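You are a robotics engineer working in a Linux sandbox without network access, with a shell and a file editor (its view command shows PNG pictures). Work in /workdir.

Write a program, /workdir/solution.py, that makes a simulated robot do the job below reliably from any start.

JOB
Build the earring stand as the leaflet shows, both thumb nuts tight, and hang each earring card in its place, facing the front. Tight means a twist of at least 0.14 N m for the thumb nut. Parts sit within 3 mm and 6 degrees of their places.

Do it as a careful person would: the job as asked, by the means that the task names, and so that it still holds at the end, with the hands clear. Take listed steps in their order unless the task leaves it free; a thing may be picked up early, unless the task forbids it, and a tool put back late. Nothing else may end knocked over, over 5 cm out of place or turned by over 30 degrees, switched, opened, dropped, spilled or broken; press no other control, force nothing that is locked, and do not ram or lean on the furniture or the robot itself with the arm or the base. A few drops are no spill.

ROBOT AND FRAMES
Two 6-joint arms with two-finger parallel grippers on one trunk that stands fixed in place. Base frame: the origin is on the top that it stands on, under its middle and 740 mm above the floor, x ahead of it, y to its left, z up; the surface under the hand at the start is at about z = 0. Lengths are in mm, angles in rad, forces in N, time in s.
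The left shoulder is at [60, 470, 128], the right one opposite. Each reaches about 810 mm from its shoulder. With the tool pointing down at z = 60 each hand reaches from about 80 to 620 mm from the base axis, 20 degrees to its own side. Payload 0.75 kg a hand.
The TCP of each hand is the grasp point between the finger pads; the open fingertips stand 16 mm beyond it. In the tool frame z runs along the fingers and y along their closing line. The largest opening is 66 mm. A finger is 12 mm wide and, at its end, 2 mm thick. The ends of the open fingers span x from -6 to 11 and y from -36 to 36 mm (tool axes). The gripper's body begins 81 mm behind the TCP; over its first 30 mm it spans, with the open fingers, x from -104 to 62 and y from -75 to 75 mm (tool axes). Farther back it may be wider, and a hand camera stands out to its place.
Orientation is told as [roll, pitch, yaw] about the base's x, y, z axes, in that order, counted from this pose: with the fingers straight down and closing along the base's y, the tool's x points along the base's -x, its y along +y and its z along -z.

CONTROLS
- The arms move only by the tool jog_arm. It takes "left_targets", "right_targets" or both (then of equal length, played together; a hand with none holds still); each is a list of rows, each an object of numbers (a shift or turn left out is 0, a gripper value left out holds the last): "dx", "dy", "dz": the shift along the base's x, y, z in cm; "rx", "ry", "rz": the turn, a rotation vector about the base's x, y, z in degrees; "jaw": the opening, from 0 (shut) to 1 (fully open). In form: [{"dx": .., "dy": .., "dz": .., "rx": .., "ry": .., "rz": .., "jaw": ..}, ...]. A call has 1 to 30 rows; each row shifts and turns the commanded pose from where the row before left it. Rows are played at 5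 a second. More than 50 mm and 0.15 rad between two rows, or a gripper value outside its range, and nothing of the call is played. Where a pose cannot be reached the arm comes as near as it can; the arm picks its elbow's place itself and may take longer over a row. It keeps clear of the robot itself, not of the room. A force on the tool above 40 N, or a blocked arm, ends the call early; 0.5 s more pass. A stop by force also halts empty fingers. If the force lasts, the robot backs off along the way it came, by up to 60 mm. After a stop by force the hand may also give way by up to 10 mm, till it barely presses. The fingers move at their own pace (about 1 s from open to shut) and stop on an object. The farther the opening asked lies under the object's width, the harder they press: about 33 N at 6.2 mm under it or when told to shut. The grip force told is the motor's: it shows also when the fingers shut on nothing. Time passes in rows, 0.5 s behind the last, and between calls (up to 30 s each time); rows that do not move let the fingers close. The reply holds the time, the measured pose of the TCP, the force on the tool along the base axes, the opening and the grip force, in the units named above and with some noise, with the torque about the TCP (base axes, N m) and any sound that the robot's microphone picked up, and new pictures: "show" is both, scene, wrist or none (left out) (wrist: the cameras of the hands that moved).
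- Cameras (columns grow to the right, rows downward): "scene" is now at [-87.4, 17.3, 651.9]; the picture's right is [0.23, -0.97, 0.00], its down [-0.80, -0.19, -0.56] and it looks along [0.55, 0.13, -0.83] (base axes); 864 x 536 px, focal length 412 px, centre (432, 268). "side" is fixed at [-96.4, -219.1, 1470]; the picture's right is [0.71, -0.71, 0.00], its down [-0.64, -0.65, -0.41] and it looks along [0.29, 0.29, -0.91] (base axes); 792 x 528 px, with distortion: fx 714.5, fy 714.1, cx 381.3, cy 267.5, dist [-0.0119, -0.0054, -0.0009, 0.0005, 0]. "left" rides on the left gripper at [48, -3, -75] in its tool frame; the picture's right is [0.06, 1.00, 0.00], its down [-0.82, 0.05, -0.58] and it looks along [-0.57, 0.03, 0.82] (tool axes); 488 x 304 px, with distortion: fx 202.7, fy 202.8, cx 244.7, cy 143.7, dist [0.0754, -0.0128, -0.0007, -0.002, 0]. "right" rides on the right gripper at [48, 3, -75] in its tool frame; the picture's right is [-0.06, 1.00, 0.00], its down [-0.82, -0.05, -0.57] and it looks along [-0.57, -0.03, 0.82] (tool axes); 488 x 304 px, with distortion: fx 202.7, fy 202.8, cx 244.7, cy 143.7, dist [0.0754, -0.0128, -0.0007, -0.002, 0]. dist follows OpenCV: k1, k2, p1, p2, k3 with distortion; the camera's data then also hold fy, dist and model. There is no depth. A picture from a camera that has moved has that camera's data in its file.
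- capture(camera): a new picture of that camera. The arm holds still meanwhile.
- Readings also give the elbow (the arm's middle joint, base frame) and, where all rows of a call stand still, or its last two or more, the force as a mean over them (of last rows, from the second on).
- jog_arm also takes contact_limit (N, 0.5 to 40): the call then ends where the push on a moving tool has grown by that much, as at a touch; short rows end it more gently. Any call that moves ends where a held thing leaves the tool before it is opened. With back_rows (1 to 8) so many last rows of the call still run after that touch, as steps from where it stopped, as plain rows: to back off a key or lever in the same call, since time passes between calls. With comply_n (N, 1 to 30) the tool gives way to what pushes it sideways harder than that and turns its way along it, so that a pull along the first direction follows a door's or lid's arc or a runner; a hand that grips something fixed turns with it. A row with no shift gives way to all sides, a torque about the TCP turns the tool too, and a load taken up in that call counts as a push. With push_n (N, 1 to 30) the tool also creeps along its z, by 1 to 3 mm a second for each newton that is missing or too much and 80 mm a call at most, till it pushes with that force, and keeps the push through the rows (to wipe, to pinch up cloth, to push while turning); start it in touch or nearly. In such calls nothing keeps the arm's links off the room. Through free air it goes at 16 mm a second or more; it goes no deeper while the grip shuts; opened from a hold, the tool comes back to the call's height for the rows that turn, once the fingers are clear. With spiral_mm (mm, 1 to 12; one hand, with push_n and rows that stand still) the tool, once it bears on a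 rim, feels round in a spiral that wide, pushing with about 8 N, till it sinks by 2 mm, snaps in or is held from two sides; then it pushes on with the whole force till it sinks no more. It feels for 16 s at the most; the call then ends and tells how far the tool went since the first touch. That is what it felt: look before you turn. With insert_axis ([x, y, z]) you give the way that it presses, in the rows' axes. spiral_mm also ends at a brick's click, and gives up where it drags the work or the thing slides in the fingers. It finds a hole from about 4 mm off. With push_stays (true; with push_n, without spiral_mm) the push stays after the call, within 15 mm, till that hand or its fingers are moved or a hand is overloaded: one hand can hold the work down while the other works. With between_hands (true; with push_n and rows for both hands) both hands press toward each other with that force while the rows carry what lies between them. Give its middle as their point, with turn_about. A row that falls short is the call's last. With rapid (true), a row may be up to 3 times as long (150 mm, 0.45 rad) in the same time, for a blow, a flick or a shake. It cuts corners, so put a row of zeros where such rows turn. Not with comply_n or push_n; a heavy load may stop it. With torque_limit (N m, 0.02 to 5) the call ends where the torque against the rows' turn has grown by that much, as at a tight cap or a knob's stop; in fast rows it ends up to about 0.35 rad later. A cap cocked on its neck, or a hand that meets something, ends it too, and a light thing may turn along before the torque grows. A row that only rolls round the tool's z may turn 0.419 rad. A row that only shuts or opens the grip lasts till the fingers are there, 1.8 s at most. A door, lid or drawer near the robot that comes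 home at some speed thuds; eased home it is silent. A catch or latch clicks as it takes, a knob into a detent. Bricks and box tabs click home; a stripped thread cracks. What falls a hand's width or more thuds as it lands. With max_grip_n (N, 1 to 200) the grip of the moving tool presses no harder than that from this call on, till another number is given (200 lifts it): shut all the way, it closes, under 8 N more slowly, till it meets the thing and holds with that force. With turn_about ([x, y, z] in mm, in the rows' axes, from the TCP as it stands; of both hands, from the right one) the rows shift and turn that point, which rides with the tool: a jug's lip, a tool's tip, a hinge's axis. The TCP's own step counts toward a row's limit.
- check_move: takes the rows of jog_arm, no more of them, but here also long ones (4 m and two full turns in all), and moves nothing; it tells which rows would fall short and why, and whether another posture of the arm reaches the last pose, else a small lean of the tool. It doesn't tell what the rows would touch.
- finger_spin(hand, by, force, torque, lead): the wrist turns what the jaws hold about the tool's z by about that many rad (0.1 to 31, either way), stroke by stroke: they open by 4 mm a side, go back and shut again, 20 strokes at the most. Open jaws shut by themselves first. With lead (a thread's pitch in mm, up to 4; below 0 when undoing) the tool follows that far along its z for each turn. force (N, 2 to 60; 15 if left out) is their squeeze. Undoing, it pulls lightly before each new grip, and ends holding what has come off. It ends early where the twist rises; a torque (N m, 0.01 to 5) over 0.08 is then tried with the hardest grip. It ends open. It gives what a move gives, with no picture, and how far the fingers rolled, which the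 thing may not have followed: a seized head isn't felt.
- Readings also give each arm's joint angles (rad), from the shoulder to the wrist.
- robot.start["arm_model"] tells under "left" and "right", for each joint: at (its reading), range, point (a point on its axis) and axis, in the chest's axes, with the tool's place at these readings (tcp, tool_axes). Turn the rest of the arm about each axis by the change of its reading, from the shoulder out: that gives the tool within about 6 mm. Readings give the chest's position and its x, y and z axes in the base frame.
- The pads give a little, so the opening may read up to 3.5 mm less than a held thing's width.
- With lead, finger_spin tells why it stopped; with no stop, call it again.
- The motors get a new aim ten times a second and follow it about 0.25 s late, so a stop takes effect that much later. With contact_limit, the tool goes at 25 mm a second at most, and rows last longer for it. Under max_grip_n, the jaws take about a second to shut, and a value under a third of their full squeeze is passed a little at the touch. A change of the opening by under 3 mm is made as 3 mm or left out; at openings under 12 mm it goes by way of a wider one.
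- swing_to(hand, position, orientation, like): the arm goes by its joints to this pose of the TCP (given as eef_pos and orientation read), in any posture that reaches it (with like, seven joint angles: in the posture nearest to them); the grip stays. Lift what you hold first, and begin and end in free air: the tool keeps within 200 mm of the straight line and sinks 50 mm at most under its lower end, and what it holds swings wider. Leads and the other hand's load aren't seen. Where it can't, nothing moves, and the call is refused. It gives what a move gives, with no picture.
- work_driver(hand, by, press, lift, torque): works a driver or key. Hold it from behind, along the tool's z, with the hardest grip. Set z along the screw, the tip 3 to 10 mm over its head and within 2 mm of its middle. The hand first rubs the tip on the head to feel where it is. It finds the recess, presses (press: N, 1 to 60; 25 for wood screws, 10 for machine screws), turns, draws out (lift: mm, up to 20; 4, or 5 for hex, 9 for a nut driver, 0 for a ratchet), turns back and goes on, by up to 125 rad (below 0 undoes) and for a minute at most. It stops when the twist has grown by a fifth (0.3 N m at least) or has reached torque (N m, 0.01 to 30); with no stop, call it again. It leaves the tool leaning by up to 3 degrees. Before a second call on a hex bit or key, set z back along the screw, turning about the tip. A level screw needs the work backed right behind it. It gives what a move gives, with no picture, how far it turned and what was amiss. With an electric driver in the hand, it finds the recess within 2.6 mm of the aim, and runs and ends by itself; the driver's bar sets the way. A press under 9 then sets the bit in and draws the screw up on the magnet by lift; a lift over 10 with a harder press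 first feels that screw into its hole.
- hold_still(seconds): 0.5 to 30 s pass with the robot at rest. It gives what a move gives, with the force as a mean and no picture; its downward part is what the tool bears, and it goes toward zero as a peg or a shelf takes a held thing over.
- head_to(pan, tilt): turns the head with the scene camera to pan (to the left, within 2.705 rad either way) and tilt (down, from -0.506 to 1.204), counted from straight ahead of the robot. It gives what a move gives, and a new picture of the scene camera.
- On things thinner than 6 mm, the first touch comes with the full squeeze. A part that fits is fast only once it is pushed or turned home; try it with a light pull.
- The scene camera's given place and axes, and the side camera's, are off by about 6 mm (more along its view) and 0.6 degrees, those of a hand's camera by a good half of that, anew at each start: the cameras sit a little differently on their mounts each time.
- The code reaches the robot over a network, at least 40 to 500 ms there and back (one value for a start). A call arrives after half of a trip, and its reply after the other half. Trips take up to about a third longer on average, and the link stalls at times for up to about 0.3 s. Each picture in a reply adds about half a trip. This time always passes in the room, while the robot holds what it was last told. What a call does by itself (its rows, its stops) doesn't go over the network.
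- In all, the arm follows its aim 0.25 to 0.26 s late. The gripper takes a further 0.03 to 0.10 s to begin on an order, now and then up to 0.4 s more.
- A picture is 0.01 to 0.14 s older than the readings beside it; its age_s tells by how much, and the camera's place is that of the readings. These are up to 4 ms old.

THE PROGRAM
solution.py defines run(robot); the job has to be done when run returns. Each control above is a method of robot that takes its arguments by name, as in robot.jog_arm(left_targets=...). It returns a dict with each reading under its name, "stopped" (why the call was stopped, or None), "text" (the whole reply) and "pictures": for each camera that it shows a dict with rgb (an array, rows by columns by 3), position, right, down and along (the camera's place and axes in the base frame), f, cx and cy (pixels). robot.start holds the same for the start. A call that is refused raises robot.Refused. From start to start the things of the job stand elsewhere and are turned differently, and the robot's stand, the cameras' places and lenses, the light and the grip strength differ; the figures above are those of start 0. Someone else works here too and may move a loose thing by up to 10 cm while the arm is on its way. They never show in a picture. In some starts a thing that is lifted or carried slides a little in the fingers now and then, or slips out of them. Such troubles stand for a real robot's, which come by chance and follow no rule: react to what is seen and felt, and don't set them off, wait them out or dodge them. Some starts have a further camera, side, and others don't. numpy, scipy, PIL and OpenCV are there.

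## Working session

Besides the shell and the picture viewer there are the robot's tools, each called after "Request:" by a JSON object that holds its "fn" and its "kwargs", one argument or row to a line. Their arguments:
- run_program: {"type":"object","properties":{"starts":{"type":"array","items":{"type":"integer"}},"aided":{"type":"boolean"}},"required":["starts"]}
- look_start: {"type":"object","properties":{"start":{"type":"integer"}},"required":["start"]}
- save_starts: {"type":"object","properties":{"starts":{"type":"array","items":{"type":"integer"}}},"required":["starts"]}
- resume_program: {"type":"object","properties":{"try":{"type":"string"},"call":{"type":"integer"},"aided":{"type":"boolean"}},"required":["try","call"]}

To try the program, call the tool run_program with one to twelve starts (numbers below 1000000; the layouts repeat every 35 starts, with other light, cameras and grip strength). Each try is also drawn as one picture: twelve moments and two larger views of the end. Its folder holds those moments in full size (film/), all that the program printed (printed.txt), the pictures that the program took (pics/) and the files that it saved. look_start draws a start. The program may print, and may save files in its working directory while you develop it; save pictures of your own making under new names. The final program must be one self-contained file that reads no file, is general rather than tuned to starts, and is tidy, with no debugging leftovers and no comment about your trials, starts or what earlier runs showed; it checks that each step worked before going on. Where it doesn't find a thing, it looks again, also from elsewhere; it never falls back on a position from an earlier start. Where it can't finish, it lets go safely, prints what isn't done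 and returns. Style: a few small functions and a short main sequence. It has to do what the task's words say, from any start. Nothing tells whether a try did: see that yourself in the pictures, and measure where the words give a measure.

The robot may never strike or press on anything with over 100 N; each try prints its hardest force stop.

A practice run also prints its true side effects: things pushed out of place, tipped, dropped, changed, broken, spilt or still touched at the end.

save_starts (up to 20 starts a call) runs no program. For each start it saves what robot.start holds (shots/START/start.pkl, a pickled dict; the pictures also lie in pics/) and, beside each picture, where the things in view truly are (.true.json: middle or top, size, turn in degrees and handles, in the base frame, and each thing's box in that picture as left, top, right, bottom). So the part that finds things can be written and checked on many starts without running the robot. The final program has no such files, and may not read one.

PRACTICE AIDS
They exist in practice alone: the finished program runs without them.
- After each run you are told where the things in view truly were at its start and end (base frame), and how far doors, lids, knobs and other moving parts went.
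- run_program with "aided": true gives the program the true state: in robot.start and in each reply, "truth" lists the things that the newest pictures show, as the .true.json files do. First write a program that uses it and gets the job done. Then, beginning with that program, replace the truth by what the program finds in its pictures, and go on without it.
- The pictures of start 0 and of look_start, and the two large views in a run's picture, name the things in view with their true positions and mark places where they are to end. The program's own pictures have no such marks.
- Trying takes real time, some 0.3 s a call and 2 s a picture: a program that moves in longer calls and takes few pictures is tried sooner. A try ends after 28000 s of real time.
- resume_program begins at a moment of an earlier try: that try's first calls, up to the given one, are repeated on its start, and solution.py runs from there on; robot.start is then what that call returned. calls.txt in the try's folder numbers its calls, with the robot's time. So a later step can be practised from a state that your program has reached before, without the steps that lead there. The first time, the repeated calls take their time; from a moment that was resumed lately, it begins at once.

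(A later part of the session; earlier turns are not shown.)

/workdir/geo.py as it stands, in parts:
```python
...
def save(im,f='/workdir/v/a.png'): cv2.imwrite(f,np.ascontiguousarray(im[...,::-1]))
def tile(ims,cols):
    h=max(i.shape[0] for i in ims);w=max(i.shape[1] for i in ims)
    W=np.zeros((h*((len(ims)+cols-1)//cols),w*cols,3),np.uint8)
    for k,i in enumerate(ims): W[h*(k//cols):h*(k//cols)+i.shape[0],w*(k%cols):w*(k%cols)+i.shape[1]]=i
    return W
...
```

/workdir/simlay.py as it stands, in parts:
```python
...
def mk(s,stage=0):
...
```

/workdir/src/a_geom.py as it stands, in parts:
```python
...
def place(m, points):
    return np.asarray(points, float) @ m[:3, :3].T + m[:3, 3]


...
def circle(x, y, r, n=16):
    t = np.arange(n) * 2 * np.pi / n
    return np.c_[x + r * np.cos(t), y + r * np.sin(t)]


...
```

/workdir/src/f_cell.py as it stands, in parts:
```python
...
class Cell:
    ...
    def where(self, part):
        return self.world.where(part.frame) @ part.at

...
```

```bash
cd /workdir && cat src/h_sides.py src/i_nuts.py src/j_bars.py; echo ------; cat devcell.py; echo -----; cat solution.py; echo ----; cat lg.py; cat dev.py
```

```text
# ---------------------------------------------------------------- the steps

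SIDE_GRIP = hand_at((0, -37, 42), 90, -4)


def in_hand(part):
    """The doubt of a held part's pose: it can slide and swivel between the pads."""
    return moved(spread((2, 0.4, 2), (0.5, 2.5, 0.7)), inv(part.at) @ inv(TIP))


def take_side(cell, side):
    cell.travel(raised(cell.where(side) @ SIDE_GRIP, 32), jaw=32)
    cell.track("rack")
    cell.locate(side, spread(1, 1))
    cell.settle(cell.where(side) @ SIDE_GRIP, 2.5)
    cell.arm.grip(0)
    cell.hand_over(side, "tool")
    cell.go(raised(cell.world.where(), 25))


def seat_side(cell, side, x):
    def at(dx, dy, height, turn=0):
        target = pose((x + dx, STUD_Y + dy, TOP + height), (0, 0, turn)) @ pose((0, -STUD_Y, 0))
        return cell.carrying(side, cell.world.where("stand") @ target)

    def height():
        return place(cell.within(side, "stand"), (0, STUD_Y, 0))[2] - TOP

    cell.travel(at(-np.sign(x) * 18, -12, 28))
    for _ in range(8):
        cell.track("stand")
        cell.locate(side, in_hand(side))
        cell.settle(at(0, 0, 22), 1.2)
        cell.go(at(0, 0, 12), speed=5, pressing=True)
        if height() < 15:
            cell.go(at(0, 0, 5), speed=5, pressing=True)
            if height() > 7:
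                cell.go(*[at(0, 0, 5, turn) for turn in (1.5, -1.5, 0)], speed=2, pressing=True)
        if height() < 7:
            cell.go(at(0, 0, -2), speed=5, pressing=True)
            if height() < 2.5:
                break
        cell.go(at(0, 0, 26), at(-np.sign(x) * 18, -12, 28))
    else:
        raise Trouble("a side does not go onto its stud")
    cell.go(at(0, 0, 0), pressing=True)
    cell.arm.grip(24)
    side.frame, side.at = "stand", pose((x, 0, TOP))
    cell.go(raised(cell.world.where(), 30))




NUT_GRIP = hand_at((-2.5, 0, 5))


def take_nut(cell, nut):
    def grip():
        grips = [(pose(nut.at[:3, 3], (0, 0, yaw)) @ hand_at((-2.5, 0, 5), 0, pitch), pitch)
                 for yaw in range(0, 360, 20) for pitch in (0, 8)]
        return min(grips, key=lambda g: cell.awkwardness(g[0], 40, [nut]) + g[1] / 2)[0]

    cell.travel(raised(grip(), 40), jaw=40)
    cell.look("tool", "stand", "tray")
    cell.locate(nut, spread((8, 8, 0.5), 0.1))
    target = inv(nut.at) @ grip()
    cell.travel(raised(nut.at @ target, 15))
    cell.look("tool")
    cell.locate(nut, spread((2, 2, 0.5), 0.1))
    cell.settle(nut.at @ target, 1.2)
    cell.arm.grip(0)
    nut.at[:3, :3] = pose(rpy=(0, 0, np.degrees(turn_about_z(cell.world.where() @ DOWN))))[:3, :3]
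    cell.hand_over(nut, "tool")
    cell.go(raised(cell.world.where(), 25))


def stroke_ends(cell, x):
    """The hand's turns, in the stand's frame, between which it can turn a nut without touching the side."""
    middle = cell.leaning(cell.world.where("stand") @ hand_at((x, STUD_Y, 29), -90))[1][5]
    return np.degrees(np.clip(middle + np.radians([40, -40]), -3, 3) - middle) - 90


def start_nut(cell, nut, x):
    first, last = stroke_ends(cell, x)

    def at(height, turn=first, back=0):
        return cell.carrying(nut, cell.world.where("stand") @ pose((x, STUD_Y, height), (0, 0, turn)) @ pose((back, 0, 0)))

    for _ in range(6):
        cell.travel(at(46, back=12))
        cell.track("stand")
        cell.locate(nut, spread((1.5, 0.5, 1), 1))
        cell.settle(at(37), 1.2)
        cell.go(at(27), speed=4, pressing=True)
        if cell.within(nut, "stand")[2, 3] < 30.5:
            break
    else:
        raise Trouble("a nut does not go onto its stud")
    cell.go(at(27, last), pressing=True)
    cell.arm.grip(32)
    nut.frame, nut.at = "stand", pose((x, STUD_Y, 28))


def tighten_nut(cell, nut, x):
    arm, (first, last) = cell.arm, stroke_ends(cell, x)

    def at():
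        return cell.world.where("stand") @ pose((x, STUD_Y, TOP + FOOT + 1), (0, 0, first)) @ NUT_GRIP

    def centre():
        arm.grip(32)
        cell.go(at())
        cell.track("stand")
        cell.locate(nut, spread((0.3, 0.3, 2), 0.1))
        cell.settle(at(), 1.3)
        arm.send(arm.relax())
        return arm.goal[5], arm.goal[5] + np.radians(last - first)

    free = []
    while len(free) * (first - last) < 11 * 360:
        start, end = centre()
        for _ in range(8):
            arm.send([opening(32), *arm.roll(start, 22), {}, opening(0)])
            if not arm.send(arm.roll(end, 12), torque_limit=0.12):
                break
            if arm.width < 19.7:
                break
            free.append(arm.twist())
        else:
            continue
        start, end = centre()
        arm.grip(0)
        twists = [0]
        for angle in np.arange(start, end, -np.radians(3))[1:]:
            arm.send(arm.roll(angle, 2))
            twists.append(arm.twist() - np.median(free))
            if np.mean(twists[-2:]) > 0.21:
                arm.grip(32)
                nut.at = pose((x, STUD_Y, TOP + FOOT))
                cell.go(raised(cell.world.where(), 20))
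                cell.track("stand")
                return
    raise Trouble("a nut does not get tight")


HALF_TURN = pose(rpy=(0, 0, 180))


def bar_grip(cell, bar, seat):
    """The easiest way to take a bar and to seat it: its pose, the grip and its place, each either way round."""
    top, ways = bar.outline[:, 2].max(), []
    for pitch in (0, -6, 6, -12, 12):
        grip = hand_at((55, 0, top - 8), 180, pitch)
        taking = [(cell.awkwardness(cell.where(bar) @ m @ grip, 0, cell.parts[1:-1]), m) for m in (np.eye(4), HALF_TURN)]
        seating = [(cell.awkwardness(cell.world.where("stand") @ raised(seat @ m @ grip, 20), 0, cell.parts[1:-1]), m)
                   for m in (np.eye(4), HALF_TURN)]
        (a, turn), (b, way) = (min(marks, key=lambda mark: mark[0]) for marks in (taking, seating))
        ways.append((a + b + abs(pitch) / 4, bar.at @ turn, grip, seat @ way))
    return min(ways, key=lambda way: way[0])[1:]


def take_bar(cell, bar, grip):
    aside = pose((1.5, 0, 0))
    cell.travel(raised(cell.where(bar) @ grip, 22), jaw=14)
    cell.track("rack")
    cell.locate(bar, spread((1.5, 0.4, 0.3), (2, 0.1, 0.2)))
    target = cell.world.where("rack") @ aside @ bar.at @ grip
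    cell.settle(raised(target, 12), 1.5)
    cell.settle(target, 2)
    cell.arm.grip(0)
    cell.hand_over(bar, "tool")
    cell.go(raised(cell.world.where(), 20))


def bar_in_hand(bar):
    return moved(spread((1.5, 0.7, 1), (1.5, 1.5, 0.6)), inv(bar.at) @ inv(TIP))


def seat_bar(cell, bar, seat):
    def at(near, far, shift=0, turn=0):
        """The tool's pose with the bar's two notches at these heights over their seats."""
        tilt = pose((SIDE_X, shift, near), (0, np.degrees((far - near) / (2 * SIDE_X)), turn))
        return cell.carrying(bar, cell.world.where("stand") @ seat @ tilt @ pose((-SIDE_X, 0, 0)))

    def heights():
        cell.track("stand")
        cell.locate(bar, bar_in_hand(bar))
        ends = place(inv(seat) @ cell.within(bar, "stand"), [(SIDE_X, 0, 0), (-SIDE_X, 0, 0)])
        print(ends.round(1).tolist())
        return ends[:, 2]

    cell.travel(at(24, 28))
    for _ in range(6):
        heights()
        cell.settle(at(15, 19), 1.2)
        cell.go(at(9, 13), *[at(8 - k, 12 - k, shift) for k, shift in enumerate((0, 1.5, -1.5, 2, -2, 0))],
                *[at(2, 7 - k, 0, turn) for k, turn in enumerate((0, 0.7, -0.7, 1, -1, 0))], speed=2, pressing=True)
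        if heights().max() < 5:
            break
        cell.go(at(24, 28))
    else:
        raise Trouble(f"the {bar.name} does not go into its notches")
    cell.arm.grip(14)
    bar.frame, bar.at = "stand", seat
    cell.go(raised(cell.world.where(), 25))
------
"development harness: logging, overlays, checkpoints"
import sys; sys.path.insert(0,'/workdir')
import dev,copy
from dev import *
from devrun import Rec
from exlib import aim
P=lambda t:pose(t['centre'][:2]+[0],(0,0,t['yaw']))
def log(*a):
    with open('log.txt','a') as f: print(*a,file=f)
def d6(m): v=to_vec(m);return np.r_[v[:3],np.degrees(v[3:])]
_look,_observe,_locate,_follow,_grip=Cell.look,Cell.observe,Cell.locate,Arm.follow,Arm.grip
def snap(c):
    W=c.world
    pickle.dump((c.robot.n,W.where('camera'),W.where(),c.arm.width,[(p.name,p.frame,c.where(p)) for p in c.parts]),open('states.pkl','ab'))
def look(c,*frames):
    out=_look(c,*frames);snap(c);return out
def observe(c,frame,*a,**k):
    W=c.world;g=inv(W.where())@W.where(frame);r=_observe(c,frame,*a,**k);e=difference(inv(g),inv(W.where(frame))@W.where())
    log(c.robot.n,'  observe',frame,'%.2f'%r,-e[:3].round(1),-np.degrees(e[3:]).round(1));return r
def locate(c,part,*a,**k):
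    g=part.at;r=_locate(c,part,*a,**k);log(c.robot.n,'  locate',part.name,part.frame,r,'%.2f/%d'%(dev.LAST.share,dev.LAST.count),d6(inv(g)@part.at).round(1));snap(c);return r
def follow(a,path,*b,**k):
    _follow(a,path,*b,**k)
    if len(path):
        e=difference(a.chain(a.q)[0],a.chain(path[-1])[0])
        log(a.robot.n,a.hand[0],'t%.0f'%a.reply['time'],'rows',len(path),a.chain(a.q)[0][:3,3].round(),'err',e[:3].round(1),np.degrees(e[3:]).round(1),'F',a.reply[a.hand+'_force'],'w',a.width,a.reply['stopped'] or '')
_send=Arm.send
def send(a,rows,**k):
    r=_send(a,rows,**k);t=[l for l in a.reply['text'].split('\n') if 'heard' in l]
    if t or not r or (rows and all(x.get('dx',0)==0 for x in rows) and sum(x.get('rz',0) for x in rows)<-1): log(a.robot.n,'send t%.0f'%a.reply['time'],'j6 %.0f twist %.2f'%(np.degrees(a.q[5]),a.twist()),a.width,(a.reply['stopped'] or '')[:75],*t)
    return r
Arm.send=send
def grip(a,*b,**k):
    _grip(a,*b,**k);log(a.robot.n,'grip',b,a.width,a.reply[a.hand+'_finger_force'])
_fit=Fit.__init__
def fit(f,*a,**k): _fit(f,*a,**k);dev.LAST=f
Fit.__init__=fit
Cell.look,Cell.observe,Cell.locate,Arm.follow,Arm.grip=look,observe,locate,follow,grip
def checkpoint(c,tag):
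    rb=c.robot;n=rb.n;c.robot=c.arm.robot=None;v,c.view=c.view,None
    if hasattr(c,'right'): c.right.robot=None
    pickle.dump((n,c),open('cp_%s.pkl'%tag,'wb'));c.robot=c.arm.robot=rb;c.view=v
    if hasattr(c,'right'): c.right.robot=rb
    print('checkpoint',tag,n)
def restore(robot,d,tag):
    n,c=pickle.load(open('/workdir/runs/%s/cp_%s.pkl'%(d,tag),'rb'));rb=Rec(robot,n);c.robot=c.arm.robot=rb
    if hasattr(c,'right'): c.right.robot=rb
    return c
TRAY_ORDER=(('black','cream','teal'),('cream','pink','black'),('black','teal','pink'))
slot=lambda i,j:pose((56*i,56*j,6),(-1.3,0,0))@pose((0,3.15,48.4))
def aided_cell(robot):
    rb=Rec(robot);c=Cell(rb);c.right=Arm(rb,'right');T=rb.start['truth']
    by=lambda n:[t for t in T if t['name']==n]
    c.world.put('stand',P(by('earring stand base')[0]),3,1)
    c.world.put('rack',P(min(by('stepped side'),key=lambda t:t['centre'][1])),3,1)
    cards=by('earring card');c.world.put('tray',pose([*np.mean([t['centre'][:2] for t in cards],0),0],(0,0,cards[0]['yaw']))@pose((0,-3,0)),3,1)
    c.add('base',BASE,'stand');c.add('rack',RACK,'rack');c.add('tray',TRAY,'tray')
    for x in (0,-40): c.add('side',SIDE,'rack',pose((x,-2,16)))
    for x in (114,88,62): c.add('rail',RAIL,'rack',pose((x,-8,22),(0,0,90)))
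    c.add('sign',SIGN,'rack',pose((36,-8,22),(0,0,90)))
    for j,r in enumerate(TRAY_ORDER):
        for i,k in enumerate(r): c.add(k,CARDS[k],'tray',slot(i-1,j-1))
    return c
def right_to(c,m,**k):
    a=c.right;a.follow(a.paced([a.posture(m)],35),**k)
def show(c,t,d,az,el):
    try: right_to(c,aim(t,d,az,el,18),show='wrist')
    except Trouble: log('unreachable show')
def calib(c):
    S=c.world.where('stand')
    c.travel(aim(S[:3,3],260,0,75,15));c.look('tool','stand','rack','tray')
    c.travel(aim(S[:3,3],230,60,70,15),jaw=35);c.look('tool','stand','rack')
    c.travel(aim(S[:3,3],240,-80,70,15),jaw=66);c.look('stand','tray')
-----
import sys; sys.path.insert(0,'/workdir')
from devcell import *
dev.print=log
def run(robot):
    c=Cell(Rec(robot));W=c.world;arm=c.arm
    survey(c);by=lambda n:[p for p in c.parts if p.name==n]
    try:
        for side,X in zip(by('side'),(85,-85)):
            take_side(c,side);seat_side(c,side,X)
        checkpoint(c,'sides')
        for nut,X in zip(by('nut'),(85,-85)):
            take_nut(c,nut);start_nut(c,nut,X);tighten_nut(c,nut,X)
        checkpoint(c,'nuts')
        for bar,(y,z) in zip(by('rail')+by('sign'),NOTCHES):
            bar.at,grip,seat=bar_grip(c,bar,pose((0,y,TOP+z-14)))
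            take_bar(c,bar,grip);seat_bar(c,bar,seat);c.look('stand')
        checkpoint(c,'bars')
    except Trouble as e: print(e)
    log('lag',c.arm.lag[:3],np.degrees(c.arm.lag[3:]))
----
"lg.py RUN from to [filter-out regex]: compact log"
import sys,glob,re
d=glob.glob('/workdir/runs/%s_*'%sys.argv[1])[0];a,b=int(sys.argv[2]),int(sys.argv[3]);skip=sys.argv[4] if len(sys.argv)>4 else 'observe tool|grip'
n=0;tw=[]
for l in open(d+'/log.txt'):
    m=re.match(r'(\d+) ',l)
    if m: n=int(m[1])
    if not a<=n<=b or re.search(skip,l): continue
    m=re.match(r'\d+ send t\d+ j6 \S+ twist (\S+) (\S+) $',l)
    if m: tw.append(m[1][-3:]+('' if float(m[2])>20 else '/'+m[2]));continue
    if tw: print('   tw',*tw);tw=[]
    l=re.sub(r'(?<=[\[ ])-?0\.(?=[ \]])','0',l);l=re.sub(r'\. ',' ',l);l=re.sub(r'\s+',' ',l).replace('[ ','[').replace(' ]',']').replace('.]',']').replace(', ',' ').replace('observe','ob').replace('locate','lo').replace('rows ','r').replace(' l t',' t')
    print(l[:170])
import glob,pickle,sys,os,time
for _f in sorted(glob.glob('/workdir/src/[a-z]_*.py')): exec(compile(open(_f).read(),_f,'exec'))
from geo import save,tile,grid,lgd,tool,Cam,rectify
def overlay(v,bodies,s=2,crop=None,fits=(),rot=True,gain=1.3):
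    im=cv2.resize(np.clip(v.rgb*gain,0,255).astype(np.uint8),None,fx=s,fy=s,interpolation=cv2.INTER_CUBIC)
    d=v.draw(bodies)
    cols=[(0,255,255),(255,0,255),(255,255,255),(255,255,0)]
    for k,(sh,m) in enumerate(bodies):
        if not sh.edges: continue
        if sh.faces and tuple(sh.faces[0][2])==MASK:
            mk=cv2.resize((d[1][d[0]]==k).astype(np.uint8),None,fx=s,fy=s,interpolation=0); im[(mk>0)&(cv2.erode(mk,np.ones((3,3)))==0)]=(255,128,0); continue
        p,n,c=v.edge_points(sh,m,d,step=2.5 if s<4 else 1.5)
        for u in v.pixels(place(m,p)):
            x,y=np.rint((u+.5)*s-.5).astype(int)
            if 0<=x<im.shape[1] and 0<=y<im.shape[0]: im[y,x]=cols[k%4]
    for f in fits:
        if f.share>0:
            for u,q in zip(v.pixels(place(f.pose,f.points)),f.match):
                if q<.25: cv2.circle(im,tuple(np.rint((u+.5)*s-.5).astype(int).tolist()),1,(255,0,0),-1)
    if rot and v.size[0]==488: im=im[::-1,::-1]
    if crop: im=im[crop[1]*s:crop[3]*s,crop[0]*s:crop[2]*s]
    return im
def locate(shape,points):
    e=np.array(shape.edges);a=e[:,0];d=e[:,1]-a
    t=np.clip(((points[:,None]-a)*d).sum(2)/np.maximum((d*d).sum(1),1e-9),0,1)
    k=norm(points[:,None]-a-t[...,None]*d,axis=2).argmin(1)
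    return k,t[np.arange(len(k)),k][:,None]
def bundle(build,par,sig,items,iters=(3,2,2,1.5,1,1,.8,.8),psig=(5,2)):
    """items: list of [view,pose,others]; par dict; sig dict of free params"""
    par=dict(par);p0=dict(par);names=list(sig);n=len(names);g0=[it[1].copy() for it in items]
    for width in iters:
        sh=build(**par);E=np.array(sh.edges)
        dE=[(np.array(build(**{**par,k:par[k]+.01}).edges)-E)/.01 for k in names]
        H=np.zeros((n+6*len(items),)*2);b=np.zeros(len(H));info=[]
        for j,(v,m,oth) in enumerate(items):
            P,N,C=v.edge_points(sh,m,v.draw([(sh,m),*oth]),step=3)
            k,t=locate(sh,P);S=v.slopes(m,P,N)
            J=np.c_[np.array([((d[k,0]*(1-t)+d[k,1]*t)*S[:,:3]).sum(1) for d in dE]).T.reshape(len(P),n),S]
            st,wh=v.edge_strength(v.pixels(place(m,P)),N,C,8)
            fit=st*np.exp(-.5*(wh/width)**2);kk=fit.argmax(1);rr=np.arange(len(P));w=fit[rr,kk]/(fit[rr,kk]+.2)*4
            idx=np.r_[:n,n+6*j:n+6*j+6];H[np.ix_(idx,idx)]+=J.T@(J*w[:,None]);b[idx]+=J.T@(w*wh[rr,kk])
            W=inv(spread(*psig));H[n+6*j:n+6*j+6,n+6*j:n+6*j+6]+=W;b[n+6*j:n+6*j+6]-=W@to_vec(inv(g0[j])@m)
            info.append((round(float(fit[rr,kk].mean()),2),round(float(np.sqrt((w*wh[rr,kk]**2).sum()/w.sum())),2)))
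        for i,k in enumerate(names): H[i,i]+=1/sig[k]**2;b[i]-=(par[k]-p0[k])/sig[k]**2
        x=np.linalg.solve(H,b)
        for i,k in enumerate(names): par[k]+=x[i]
        for j,it in enumerate(items): it[1]=it[1]@from_vec(x[n+6*j:n+6*j+6])
    sd=np.sqrt(np.diag(inv(H)))
    print(' '.join('%s=%.2f(%.2f)'%(k,par[k],sd[i]) for i,k in enumerate(names)));print(info)
    return par
```

```bash
cd /workdir && python lg.py 021 272 358 'observe tool|observe rack' | head -150; cat devrun.py; cat ov.py
```

```text
272 ob stand 0.72 [1.3 0.8 -0.4] [0.2 0.1 0] 
273 t562 r26 [305 366 73] err [-1.5 -1.2 0.5] [-0.2 0 0] F [0.3 -0.7 0.8] w 14.4 
274 lo rail rack True 0.81/136 [0 -0.4 0 -1.5 0 -0.1] 
275 t564 r2 [308 368 63] err [-0.4 1.6 -0.7] [-0.2 0.2 0] F [0.2 0.1 1.2] w 14.4 
276 t565 r1 [310 366 63] err [1.2 0 -0.6] [0 0.1 0.2] F [0.4 1.2 -1.3] w 14.4 
277 t566 r2 [309 366 51] err [-0.3 0.4 -0.6] [0 0.2 0] F [0.1 0.8 0.4] w 14.4 
278 grip (0,) 2.0 32.6 
279 t569 r3 [309 367 70] err [0.8 0 -0.3] [-0.1 -0.3 0] F [0.5 0.2 -1.7] w 2.0 
280 t573 r18 [322 284 117] err [0.6 -0.8 -0.3] [0.2 -0.2 0.2] F [-0.4 -0.4 1.4] w 2.0 
281 ob stand 0.70 [1.1 1.7 -0.1] [0.1 0 -0.3] 
281 lo rail tool True 0.60/106 [0.3 -0.1 -0.2 -1.6 -0.2 0.4] 
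[[84.6 -2.7 24.3] [-85.4 -3.2 26.3]] 
282 t575 r2 [321 284 107] err [0.1 -0.3 -1.3] [0.2 -0.2 -0.2] F [-0.5 -0.6 1.4] w 2.0 
283 t578 r15 [321 284 96] err [0.6 0 0.9] [-0.1 0.1 0.4] F [-1.5 1.8 0.8] w 2.0 
284 ob stand 0.67 [-0.1 0.3 0] [0 0 0.1] 
284 lo rail tool True 0.69/104 [-0.1 -0.2 0.3 -0.1 0.3 0.2] 
[[85.0 -0.4 2.7] [-84.9 -2.4 3.9]] 
285 grip (14,) 13.7 0.0 
286 t582 r4 [321 283 121] err [-0.4 0.5 1] [0 0 0] F [0.2 0.8 -0.4] w 13.7 
287 ob stand 0.67 [0.1 -0.2 0.2] [0 0 -0.1] 
288 t587 r15 [307 391 72] err [0.7 0.2 -0.8] [0 -0.1 0.1] F [0.9 -0.7 1.7] w 13.7 
289 lo rail rack True 0.77/141 [0 -0.1 0 -0.5 0 0] 
290 t588 r2 [307 392 62] err [-0.1 0.7 -0.9] [-0.1 0.1 0.1] F [0.9 -0.1 0.7] w 13.7 
291 t589 r2 [306 391 50] err [-0.9 0.3 -0.9] [0 0.1 0.1] F [0.4 0.6 0.6] w 13.7 
292 grip (0,) 2.0 32.8 
293 t592 r3 [305 392 71] err [-0.2 -0.3 0.9] [-0.2 -0.3 0.1] F [-1.2 -0.4 -1.7] w 2.0 
294 t597 r17 [358 284 145] err [-0.2 0.6 0.2] [-0.2 -0.1 0.2] F [0.4 -0.7 1.0] w 2.0 
295 ob stand 0.61 [-0.2 0.6 0] [0 0.1 -0.2] 
295 lo rail tool True 0.62/96 [0.3 0.1 0.1 -0.6 0.1 0.4] 
[[87.0 -0.7 24.3] [-83.0 -1.6 28.5]] 
296 t598 r2 [358 281 136] err [0 -0.8 -0.1] [0 0 0] F [0.6 -0.6 0.3] w 2.0 
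297 t602 r16 [358 282 123] err [0.5 0.4 0.8] [-0.3 -0.1 -0.1] F [-2.5 0.8 -0.2] w 2.0 
298 ob stand 0.54 [0.2 0.1 -0.2] [0 0 0] 
298 lo rail tool True 0.68/97 [-0.2 -0.3 -0.1 -0.9 -0.2 0] 
[[85.0 -1.1 2.7] [-85.0 -0.8 2.9]] 
299 grip (14,) 13.7 0.1 
300 t605 r4 [359 281 147] err [0.6 -0.4 -0.6] [0 0 0] F [1.5 0.1 -1.3] w 13.7 
301 ob stand 0.68 [-0.4 -0.3 0.7] [0.2 0 0] 
302 t610 r15 [305 415 73] err [0.4 -1.2 0.5] [0 0.1 -0.3] F [0.5 0.7 1.0] w 13.7 
303 lo rail rack True 0.80/142 [-0.2 -0.4 0 -1.8 0 -0.1] 
304 t612 r2 [306 415 62] err [0.3 -0.5 -0.6] [-0.3 0 0.3] F [0.7 -0.2 1.4] w 13.7 
305 t613 r2 [306 415 51] err [0 -0.5 0.1] [-0.3 0 0.3] F [1.1 0.1 0.9] w 13.7 
306 grip (0,) 2.0 33.1 
307 t616 r3 [306 415 71] err [0.4 -0.7 1.2] [0 -0.1 0.1] F [-0.4 0.0 -0.7] w 2.0 
308 t620 r18 [395 281 174] err [-0.2 1.1 0.6] [0 0 0.1] F [0.6 -0.5 0.0] w 2.0 
309 ob stand 0.63 [-0.5 0.1 -0.1] [0.1 0 0] 
309 lo rail tool True 0.59/107 [0.7 0.8 -0.1 -1.2 0.1 0.3] 
[[88.0 0.6 24.5] [-82.0 -0.3 28.3]] 
310 t622 r2 [396 279 166] err [0.4 1 0.8] [0 -0.2 -0.2] F [-1.8 0.9 -0.7] w 2.0 
311 t623 r1 [397 279 165] err [1.5 0.4 0.4] [0 -0.2 -0.2] F [-1.0 1.3 -0.8] w 2.0 
312 t624 r1 [396 279 165] err [0.2 0.3 0.5] [0.1 0.1 0.2] F [0.9 -0.9 0.2] w 2.0 
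313 t628 r16 [396 278 152] err [0.3 0.3 0.4] [-0.1 0.2 0.1] F [-2.1 1.6 -1.2] w 2.0 
314 ob stand 0.58 [-0.1 -0.3 0.2] [0 0 0] 
314 lo rail tool True 0.64/105 [0 -0.2 0.1 -0.3 0.1 0.1] 
[[85.4 -0.0 2.5] [-84.6 -0.3 3.3]] 
315 grip (14,) 13.7 0.1 
316 t631 r4 [396 278 176] err [0.1 0.2 -0.5] [0 -0.1 0] F [0.0 -0.5 -1.7] w 13.7 
317 ob stand 0.67 [-0.1 0 0.7] [0 0.1 0.1] 
318 t636 r13 [303 441 98] err [0.4 0.1 -0.1] [-0.1 0.2 -0.2] F [0.1 -1.0 0.2] w 13.7 
319 lo sign rack True 0.83/121 [-0.1 -0.3 0 -0.6 0 0] 
320 t638 r2 [305 439 88] err [0.8 -0.1 -0.7] [-0.2 0.1 0] F [0.1 -0.5 1.4] w 13.7 
321 t639 r2 [304 439 76] err [0 -0.7 -0.5] [-0.2 0.1 0] F [0.9 0.7 1.2] w 13.7 
322 grip (0,) 2.0 33.0 
323 t642 r3 [304 438 97] err [-0.1 -1.5 1.2] [-0.1 -0.3 0.1] F [-0.3 -0.7 -1.6] w 2.0 
324 t647 r15 [422 278 227] err [1.1 -0.6 0.3] [0 0.1 0.5] F [0.6 -0.8 0.2] w 2.0 
325 ob stand 0.65 [0.4 0.1 -1.8] [-0.1 0.2 0.1] 
325 lo sign tool True 0.60/124 [0.1 -0.1 -0.4 2.3 -0.4 0.1] 
[[84.9 -1.1 22.8] [-85.0 -3.0 24.5]] 
326 t648 r2 [420 278 218] err [0.9 -0.3 -0.7] [0 0 -0.1] F [2.9 -0.8 0.9] w 2.0 
327 t652 r16 [419 278 207] err [0.1 0.7 1.7] [-0.3 -0.3 -0.1] F [-2.2 2.5 0.1] w 2.0 
328 ob stand 0.61 [-0.2 0.3 0.3] [0.1 0.1 0.1] 
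328 lo sign tool True 0.61/120 [-0.2 0.4 1.5 0 1 -0.4] 
[[85.4 -1.1 4.4] [-84.6 0.5 8.2]] 
329 t654 r3 [418 278 227] err [-0.2 0.1 -0.2] [-0.2 0.1 0] F [-0.5 0.1 -1.5] w 2.0 
330 ob stand 0.66 [-0.1 -0.1 -0.9] [-0.1 0.1 0] 
330 lo sign tool True 0.64/124 [-0.2 -0.1 0.6 0.1 0.3 0.2] 
[[84.8 0.8 23.0] [-85.2 0.1 28.6]] 
331 t655 r2 [419 279 218] err [0 0.9 -0.4] [0.1 -0.2 0.2] F [1.1 -0.1 1.1] w 2.0 
332 t659 r16 [419 277 206] err [0.2 0.5 1.8] [-0.3 -0.5 -0.1] F [-1.7 1.7 -1.1] w 2.0 
333 ob stand 0.61 [0.1 0.2 -0.4] [-0.1 0 0] 
333 lo sign tool True 0.61/124 [-0.5 0.1 2.1 0 1.5 -0.1] 
[[84.4 -0.9 3.6] [-85.5 -0.3 8.8]] 
334 t661 r3 [419 277 229] err [0.6 0 1.8] [-0.2 -0.3 0.4] F [0.2 1.3 -1.7] w 2.0 
335 ob stand 0.68 [-0.3 0 -0.7] [0 0 -0.1] 
335 lo sign tool True 0.63/129 [0.5 0 -1.1 -0.1 -1.2 0] 
[[85.4 -0.7 26.0] [-84.6 -1.7 27.4]] 
336 t663 r2 [419 276 218] err [0.5 -1.3 0.3] [-0.1 -0.1 -0.1] F [1.4 -1.3 1.8] w 2.0 
337 t664 r1 [419 277 218] err [0.4 -0.3 -0.6] [0 0.2 -0.1] F [3.3 -1.5 0.3] w 2.0 
338 t668 r16 [419 277 206] err [0.3 0.4 1.9] [0 -0.5 0.1] F [-1.7 2.2 -1.6] w 2.0 
339 ob stand 0.61 [0 0 -0.6] [-0.2 0.1 0.1] 
339 lo sign tool True 0.64/126 [-0.6 0.2 1.8 -0.1 1.6 -0.2] 
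[[84.7 -0.7 3.3] [-85.3 -0.5 7.9]] 
340 t670 r4 [418 277 227] err [-0.6 -0.6 -0.3] [-0.2 0 0.1] F [-1.7 2.1 -1.5] w 2.0 
341 ob stand 0.68 [-0.1 0 -0.2] [0 0 0] 
341 lo sign tool True 0.66/132 [0.2 -0.1 0 0 -0.2 0.1] 
[[84.4 0.6 24.0] [-85.6 0.0 28.2]] 
342 t671 r2 [418 277 218] err [-0.4 -0.4 -0.2] [-0.1 0 0.2] F [0.2 -0.9 1.2] w 2.0 
343 t675 r16 [418 276 208] err [-0.6 -0.5 4.2] [-0.5 -0.4 -0.3] F [-2.9 0.7 1.7] w 2.0 
344 ob stand 0.64 [-0.3 -0.3 0.3] [0 0.1 0] 
344 lo sign tool True 0.56/131 [-0.4 -0.1 0.3 0.3 0.2 0.4] 
[[83.9 0.6 6.8] [-86.0 0.3 8.6]] 
345 t677 r3 [419 277 227] err [0.6 -0.2 1] [0 0 0.3] F [0.7 -0.8 -1.4] w 2.0 
346 ob stand 0.67 [0.1 -0.2 -0.3] [0 0 0] 
346 lo sign tool True 0.61/132 [-1.4 0.3 1.4 -0.2 1.5 -0.5] 
[[83.2 -0.8 24.1] [-86.5 -0.1 32.5]] 
347 t678 r2 [420 278 219] err [0.5 0.4 1.6] [-0.2 -0.1 -0.3] F [0.1 0.0 -0.4] w 2.0 
348 t683 r17 [419 276 206] err [0 -0.1 2.3] [-0.3 -0.5 -0.2] F [-1.7 1.2 0.6] w 2.0 
349 ob stand 0.63 [0 0.1 -0.6] [-0.1 0.1 -0.1] 
349 lo sign tool True 0.59/132 [0.2 -0.1 0.5 0.1 0.2 0.1] 
[[84.8 -0.6 4.1] [-85.2 -0.2 5.6]] 
350 t684 r4 [419 278 225] err [0.1 1 -1.2] [0 0 -0.2] F [-0.4 -0.3 -1.5] w 2.0 
351 ob stand 0.69 [-0.3 -0.4 -1] [0 0 0] 
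351 lo sign tool True 0.65/135 [-0.2 0 0 -0.2 0.3 0] 
[[86.1 0.2 21.6] [-83.9 0.8 26.6]] 
352 t686 r1 [419 278 220] err [-0.3 1.3 1.7] [-0.2 -0.1 0.3] F [-0.2 -1.1 1.7] w 2.0 
353 t687 r1 [420 277 220] err [0.3 0.2 1.3] [-0.2 -0.2 -0.1] F [-1.8 0.8 -0.7] w 2.0 
354 t691 r17 [419 276 205] err [-0.1 0.1 0.9] [-0.4 -0.4 0] F [-1.4 2.3 -1.5] w 2.0 
355 ob stand 0.64 [0.1 0.3 -0.4] [-0.1 0.1 0] 
355 lo sign tool True 0.61/132 [-0.2 0 0.6 0 0.4 -0.1] 
[[84.4 -0.6 2.8] [-85.6 -0.4 5.0]] 
356 grip (14,) 13.7 0.1 
357 t694 r4 [418 276 230] err [-0.2 0.1 -0.2] [0 0 0.1] F [0.8 -0.1 -0.5] w 13.7 
358 ob stand 0.68 [0 -0.2 0.6] [0.1 0 0.1] 
lag [0.69 -1.04 1.25] [-0.11 0.15 0.44 1.29 0.48 0.23 0.51 0.48 0.1 0.13 0.3] 
import pickle,sys,os,traceback
class Rec:
    "records every reply (without pixels) for offline replay"
    def __init__(s,rb,n=0):
        s.rb=rb;s.Refused=rb.Refused;s.start=rb.start;s.f=open('rec.pkl','wb');s.n=n;s.put('start',{},{**rb.start,'n0':n})
    def put(s,name,kw,r):
        import cv2
        r=dict(r);r['pictures']={c:{**p,'rgb':cv2.imencode('.png',p['rgb'])[1]} for c,p in r.get('pictures',{}).items()}
        pickle.dump((name,kw,r),s.f);s.f.flush()
    def __getattr__(s,name):
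        def call(**kw):
            r=getattr(s.rb,name)(**kw);s.n+=1;s.put(name,kw,r);return r
        return call
def load(d):
    import cv2
    out=[];f=open(d+'/rec.pkl','rb')
    while True:
        try: n,kw,r=pickle.load(f)
        except EOFError: return out
        for p in r['pictures'].values(): p['rgb']=cv2.imdecode(p['rgb'],1)
        r['call']=n;r['kw']=kw;out.append(r)
"ov.py RUN [calls...] : hand pictures with the program's belief drawn over them"
from dev import *
from devrun import load
d=glob.glob('runs/%s_*'%sys.argv[1])[0];args=[a for a in sys.argv[2:] if '=' not in a];opt=dict(a.split('=') for a in sys.argv[2:] if '=' in a)
S={};f=open(d+'/states.pkl','rb')
while True:
    try: s=pickle.load(f);S[s[0]]=s
    except EOFError: break
L=load(d);n0=L[0].get('n0',0)
SH={'base':BASE,'rack':RACK,'tray':TRAY,'side':SIDE,'rail':RAIL,'sign':SIGN,'nut':NUT,**CARDS}
ims=[];s=int(opt.get('s',2));crop=eval(opt.get('crop','None'))
for n in ([int(a) for a in args] or sorted(S)):
    r=L[n-n0]
    if n in S and 'left' in r['pictures']:
        _,cam,tool_,w,parts=S[n];v=View(r['pictures']['left']);v.pose=cam;B=[(SH[k],inv(cam)@m) for k,fr,m in parts if k in SH]
        d_=v.draw(B+[(fingers(w),inv(cam)@tool_)])
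        im=cv2.resize(np.clip(v.rgb*float(opt.get('g',1.2)),0,255).astype(np.uint8),None,fx=s,fy=s,interpolation=cv2.INTER_CUBIC)
        for (sh,m),(k,fr,_) in zip(B,[p for p in parts if p[0] in SH]):
            if opt.get('raw'): break
            for u in v.pixels(place(m,v.edge_points(sh,m,d_,step=3 if s<4 else 1.5)[0])):
                x,y=np.rint((u+.5)*s-.5).astype(int)
                if 0<=x<im.shape[1]-1 and 0<=y<im.shape[0]-1: im[y:y+1+(s>2),x:x+1+(s>2)]=(255,0,255) if fr=='tool' else (0,255,255)
        im=im[::-1,::-1]
    elif not r['pictures']: continue
    else:
        k=list(r['pictures'])[0];im=r['pictures'][k]['rgb'];im=cv2.resize(im if k=='scene' else im[::-1,::-1],None,fx=s,fy=s,interpolation=cv2.INTER_CUBIC)
    if crop: im=im[crop[1]*s:crop[3]*s,crop[0]*s:crop[2]*s]
    im=im.copy();cv2.putText(im,str(n),(3,20),0,.7,(255,0,0),2);ims.append(im)
save(tile(ims,int(opt.get('c',2))))
```

```bash
cd /workdir && python ov.py 021 284 287 328 358 c=2 s=2
```

```text
(no output)
```

View /workdir/v/a.png

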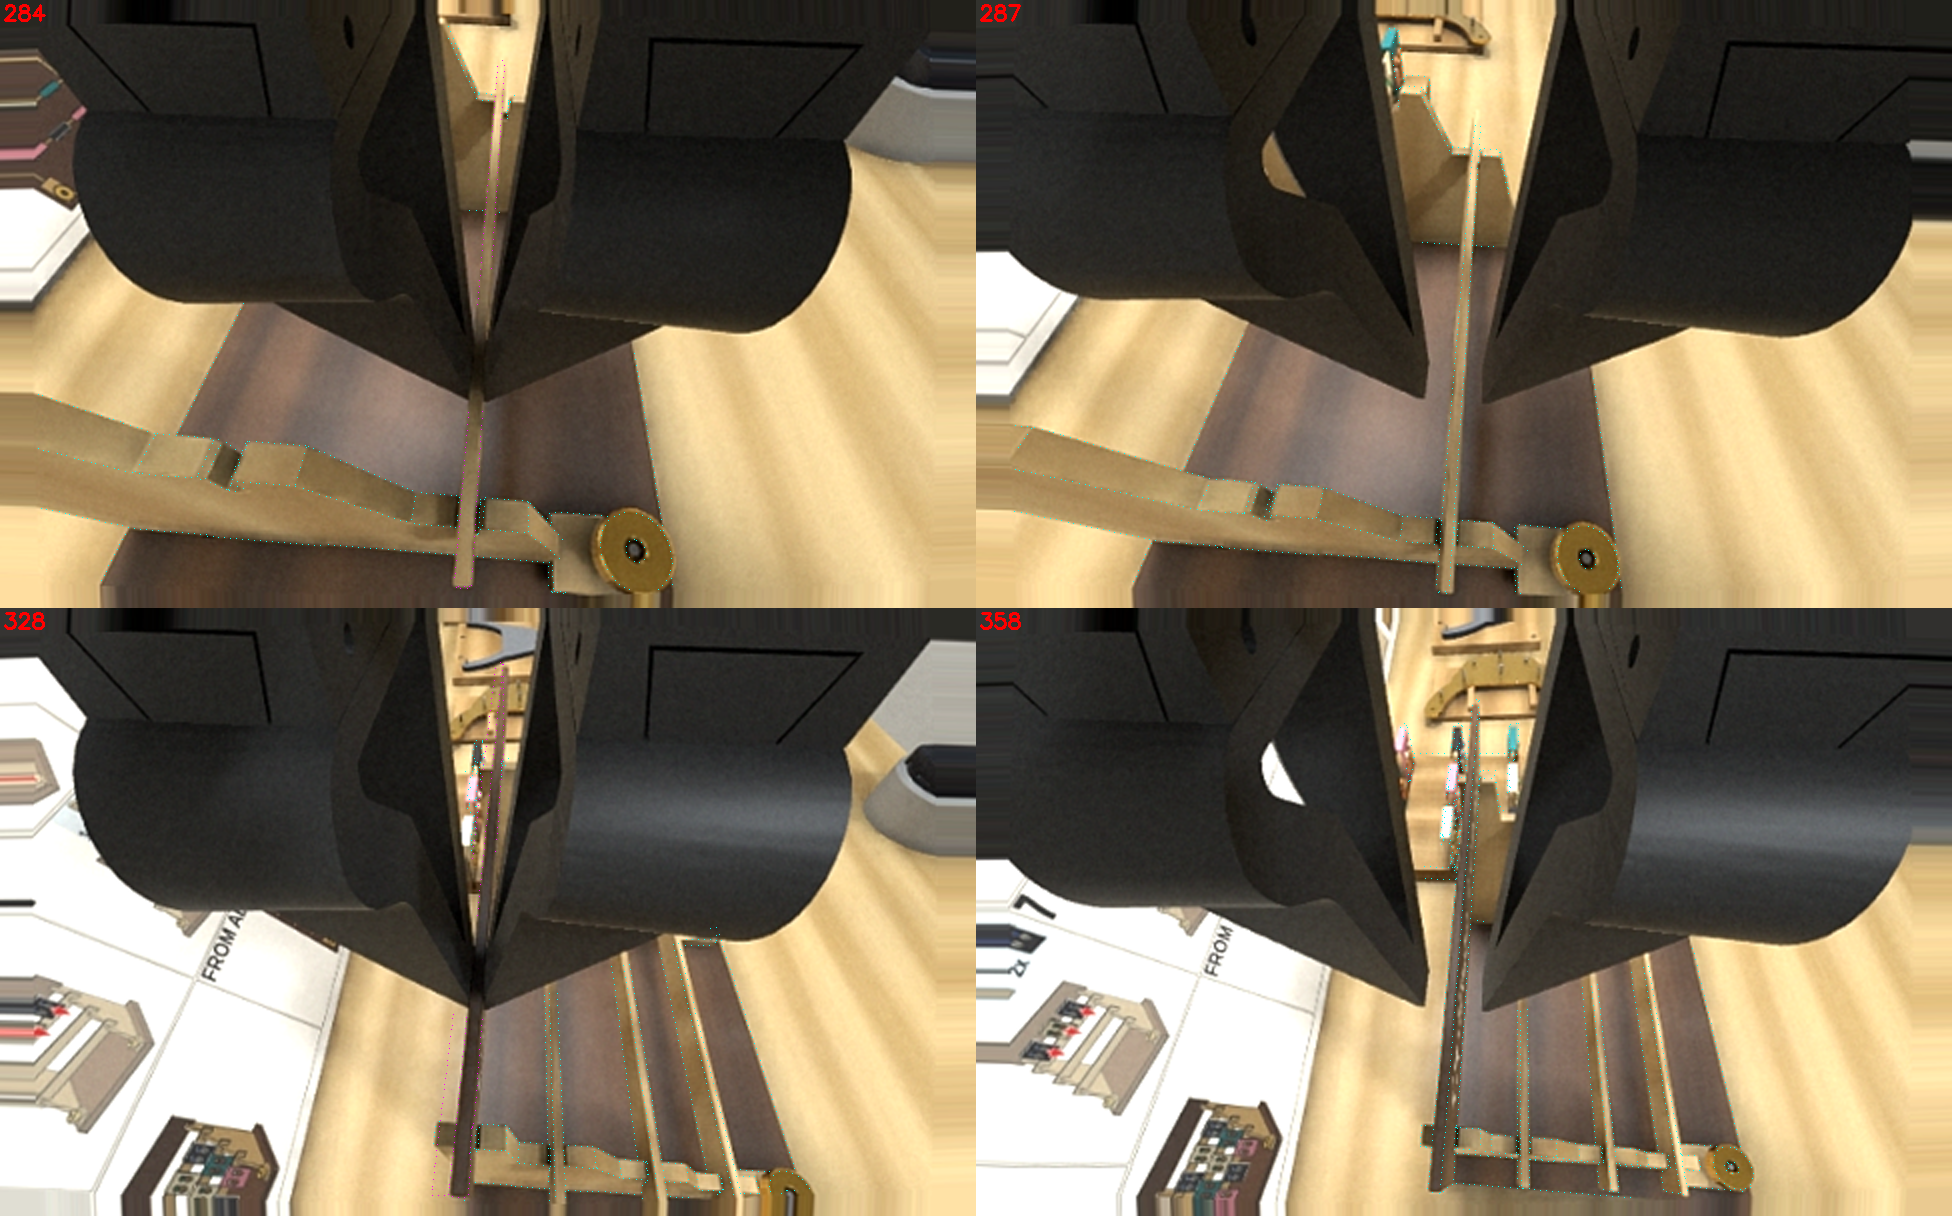

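```bash
cd /workdir
cat simlay.py; cat fr6.py; cat runs/010_start0/printed.txt 2>/dev/null | head -40; ls runs/010_start0 | head
```

```text
from dev import *
LY=pickle.load(open('/workdir/layouts.pkl','rb'))
def mk(s,stage=0):
    class R: start=pickle.load(open('/workdir/shots/%d/start.pkl'%s,'rb'))
    c=Cell(R);list_parts(c);l=LY[s]
    for k in ('stand','rack','tray'): c.world.put(k,l[k],1,1)
    c.add('leaflet',LEAFLET,'table',l['leaflet'])
    for m in l['nuts']: c.add('nut',NUT,'table',m)
    by=lambda n:[p for p in c.parts if p.name==n]
    if stage>=1:
        for p,x in zip(by('side'),(-85,85)): p.frame,p.at='stand',pose((x,0,TOP))
    if stage>=2:
        for p,x in zip(by('nut'),(-85,85)): p.frame,p.at='stand',pose((x,STUD_Y,24))
    if stage>=3:
        for p,(y,z) in zip(by('rail')+by('sign'),NOTCHES): p.frame,p.at='stand',pose((0,y,TOP+z-14))
    return c,by
def room(c,m,w,but=()):
    cols,ob=c.hand_columns(w),c.obstacles(but)
    return max([k for k in range(-6,41,2) if c.lift_needed(m,cols,ob,k)<=0],default=-9)
from fr5 import *
def fit(run,segs,grav=True,usetau=False,show=True):
    a,D=series(run);D=[d for d in D if norm(d['F'])<6 and d['seg'] in segs];segs=sorted({d['seg'] for d in D});X=[];Y=[]
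    for d in D:
        T,J=d['T'],d['J'];M=np.zeros((6,6*len(segs)));k=segs.index(d['seg']);B=np.eye(6);B[3:,3:]=T[:3,:3]*np.pi/180;M[:,6*k:6*k+6]=-np.degrees(inv(J)@B)
        G=np.zeros((6,6));G[1,0]=J[2,1]/500;G[1,1]=np.sin(d['q'][1]);G[2,2]=J[2,2]/300;G[3,3]=np.cross(J[3:,3],T[:3,0])[2];G[4,4]=np.cross(J[3:,4],T[:3,0])[2];G[4,5]=np.cross(J[3:,4],T[:3,2])[2]
        X.append(np.c_[M,np.diag(d['tau'] if usetau else d['s']),G*grav]);Y.append(np.degrees(wrap(d['c']-d['q'])))
    X,Y=np.array(X),np.array(Y);A=X.reshape(-1,X.shape[2]);y=Y.ravel();wt=np.ones(len(y))
    for _ in range(8):
        w=np.linalg.solve(A.T@(A*wt[:,None])+1e-3*np.eye(A.shape[1]),A.T@(y*wt));r=y-A@w;wt=1/(1+(r/.3)**2)
    r=r.reshape(-1,6);print(run,len(D),'rms',r.std(0).round(2),'mad',(1.48*np.median(abs(r),0)).round(2));n=6*len(segs)
    print('  offsets',w[:n].reshape(-1,6).round(2).tolist());print('  bands',w[n:n+6].round(2),'grav',w[n+6:].round(2));print('  start rpy',np.degrees(load(glob.glob('runs/%s_*'%run)[0])[0]['left_orientation']))
    return D,r
if __name__=='__main__':
    fit('020',range(9));fit('020',range(9),False);fit('020',range(9),True,True);fit('015',[0]);fit('011',[0]);fit('003',[0])
2     tool 110 0.89 [0. 0. 0.]
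2     stand 83 0.9 [ -2.95 -12.26   2.83]
4     tool 98 0.91 [ 0.01  0.03 -0.15]
4     stand 96 0.94 [ 0.62  0.83 -0.66]
6     stand 82 0.92 [-0.06  0.83  1.07]
8     tray 409 0.81 [ 1.53 -0.81 -6.46]
10     tray 557 0.78 [2.36 0.25 0.46]
12     tray 630 0.66 [ 1.38 -0.35  0.2 ]
13 go [410.38  30.33  30.63] err [ 0.66 -0.87 -3.66] [-0.04 -0.15 -0.16] [-1.1, 1.8, 12.4] 65.1 
14 go [210.38  50.33  30.63] err [-19.18  -3.48  -7.48] [ 0.79  1.4  -2.13] [5.9, -3.2, 4.1] 65.9 
15 go [229.56  53.82  38.12] err [-1.05  0.04 -0.22] [ 0.04  0.31 -0.28] [0.5, -0.4, -0.4] 65.9 
16 go [229.56  53.82 108.12] err [-0.07 -0.87  4.66] [-0.63  0.01 -0.4 ] [0.1, 0.0, -1.4] 65.9 
17     tray 495 0.52 [ 2.35  0.67 -3.31]
tray [266.63  20.4    0.    -0.    -0.   -90.67]
19     tray 422 0.56 [3.85 1.49 0.81]
21     tray 498 0.62 [ 2.29  0.21 -0.54]
24     tray 498 0.61 [ 0.25 -0.02 -0.48]
25 go [326.82  69.64  67.3 ] err [0.91 0.29 2.16] [-0.16 -0.03 -0.25] [0.4, -0.4, -1.3] 21.8 
(-1, 1) grip 7.4 14.4
   lifted 8 tray [ 0.12 -0.27  0.17 -0.1  -0.17  0.11] 0.59
   lifted 20 tray [ 0.31 -0.69 -0.29 -0.37 -0.38  0.26] 0.55
   inhand [ 1.1   0.11  0.82 -1.3   0.75  1.38] 0.7111352808206967 7.4
41     tray 384 0.57 [ 1.38  0.05 -4.09]
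43     tray 438 0.57 [ 1.23 -0.83 -1.34]
46     tray 445 0.55 [ 0.34 -0.38 -0.23]
47 go [214.01  73.24  67.3 ] err [0.74 0.06 0.85] [-0.21 -0.17 -0.06] [0.9, -0.6, 0.0] 22.2 
(-1, -1) grip 7.0 26.4
   lifted 8 tray [ 0.06 -0.48  0.35 -0.13  0.02  0.06] 0.62
   lifted 20 tray [ 0.05 -0.27  0.51 -0.26 -0.08  0.16] 0.61
   inhand [-0.27 -0.25  0.34  0.27  2.63 -0.19] 0.7827355343488199 7.0
59     tray 315 0.7 [ 2.08  0.94 -0.78]
61     tray 383 0.68 [ 1.64 -0.15 -0.35]
64     tray 405 0.68 [ 0.55  0.03 -0.07]
65 go [270.95  72.45  67.3 ] err [-1.46 -0.7   1.06] [ 0.01 -0.3  -0.41] [-0.2, 1.1, -0.6] 22.2 
(-1, 0) grip 7.4 21.4
   lifted 8 tray [ 0.39  0.13  0.01 -0.15 -0.02  0.08] 0.71
   lifted 20 tray [ 0.64  0.16  0.1  -0.38  0.03  0.04] 0.7
   inhand [ 0.29 -0.15  0.5   0.52 -2.32  0.2 ] 0.4837328353631168 7.0
77     tray 346 0.55 [2.76 1.46 2.99]
79     tray 385 0.5 [2.12 0.72 0.42]
calls.txt
film
film.png
pics
printed.txt
rec.pkl
shots.pkl
solution.py
```

```bash
cd /workdir && cat > t12.py <<'E'
from simlay import *
ims=[]
for s in range(35):
    c,by=mk(s,3);S=0.42
    im=np.full((int(760*S),int(900*S),3),255,np.uint8)
    px=lambda p:(int((650-p[1])*S),int((700-p[0])*S))
    for p in c.parts:
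        for q in place(c.where(p),p.outline):
            z=q[2];cv2.circle(im,px(q),1,(255,0,0) if z>140 else (0,0,255) if z>60 else (120,120,120),-1)
    for r in (497,575): cv2.circle(im,px((60,470)),int(r*S),(0,180,0),1)
    cv2.circle(im,px((0,0)),int(45*S),(0,0,0),1);cv2.circle(im,px((60,470)),int(70*S),(0,0,0),1)
    cv2.putText(im,str(s),(3,20),0,.7,(255,0,0),2);ims.append(im)
save(tile(ims,5))
E
python t12.py; python - <<'E'
import cv2
a=cv2.imread('/workdir/v/a.png');print(a.shape)
E
```

```text
(2233, 1890, 3)
```

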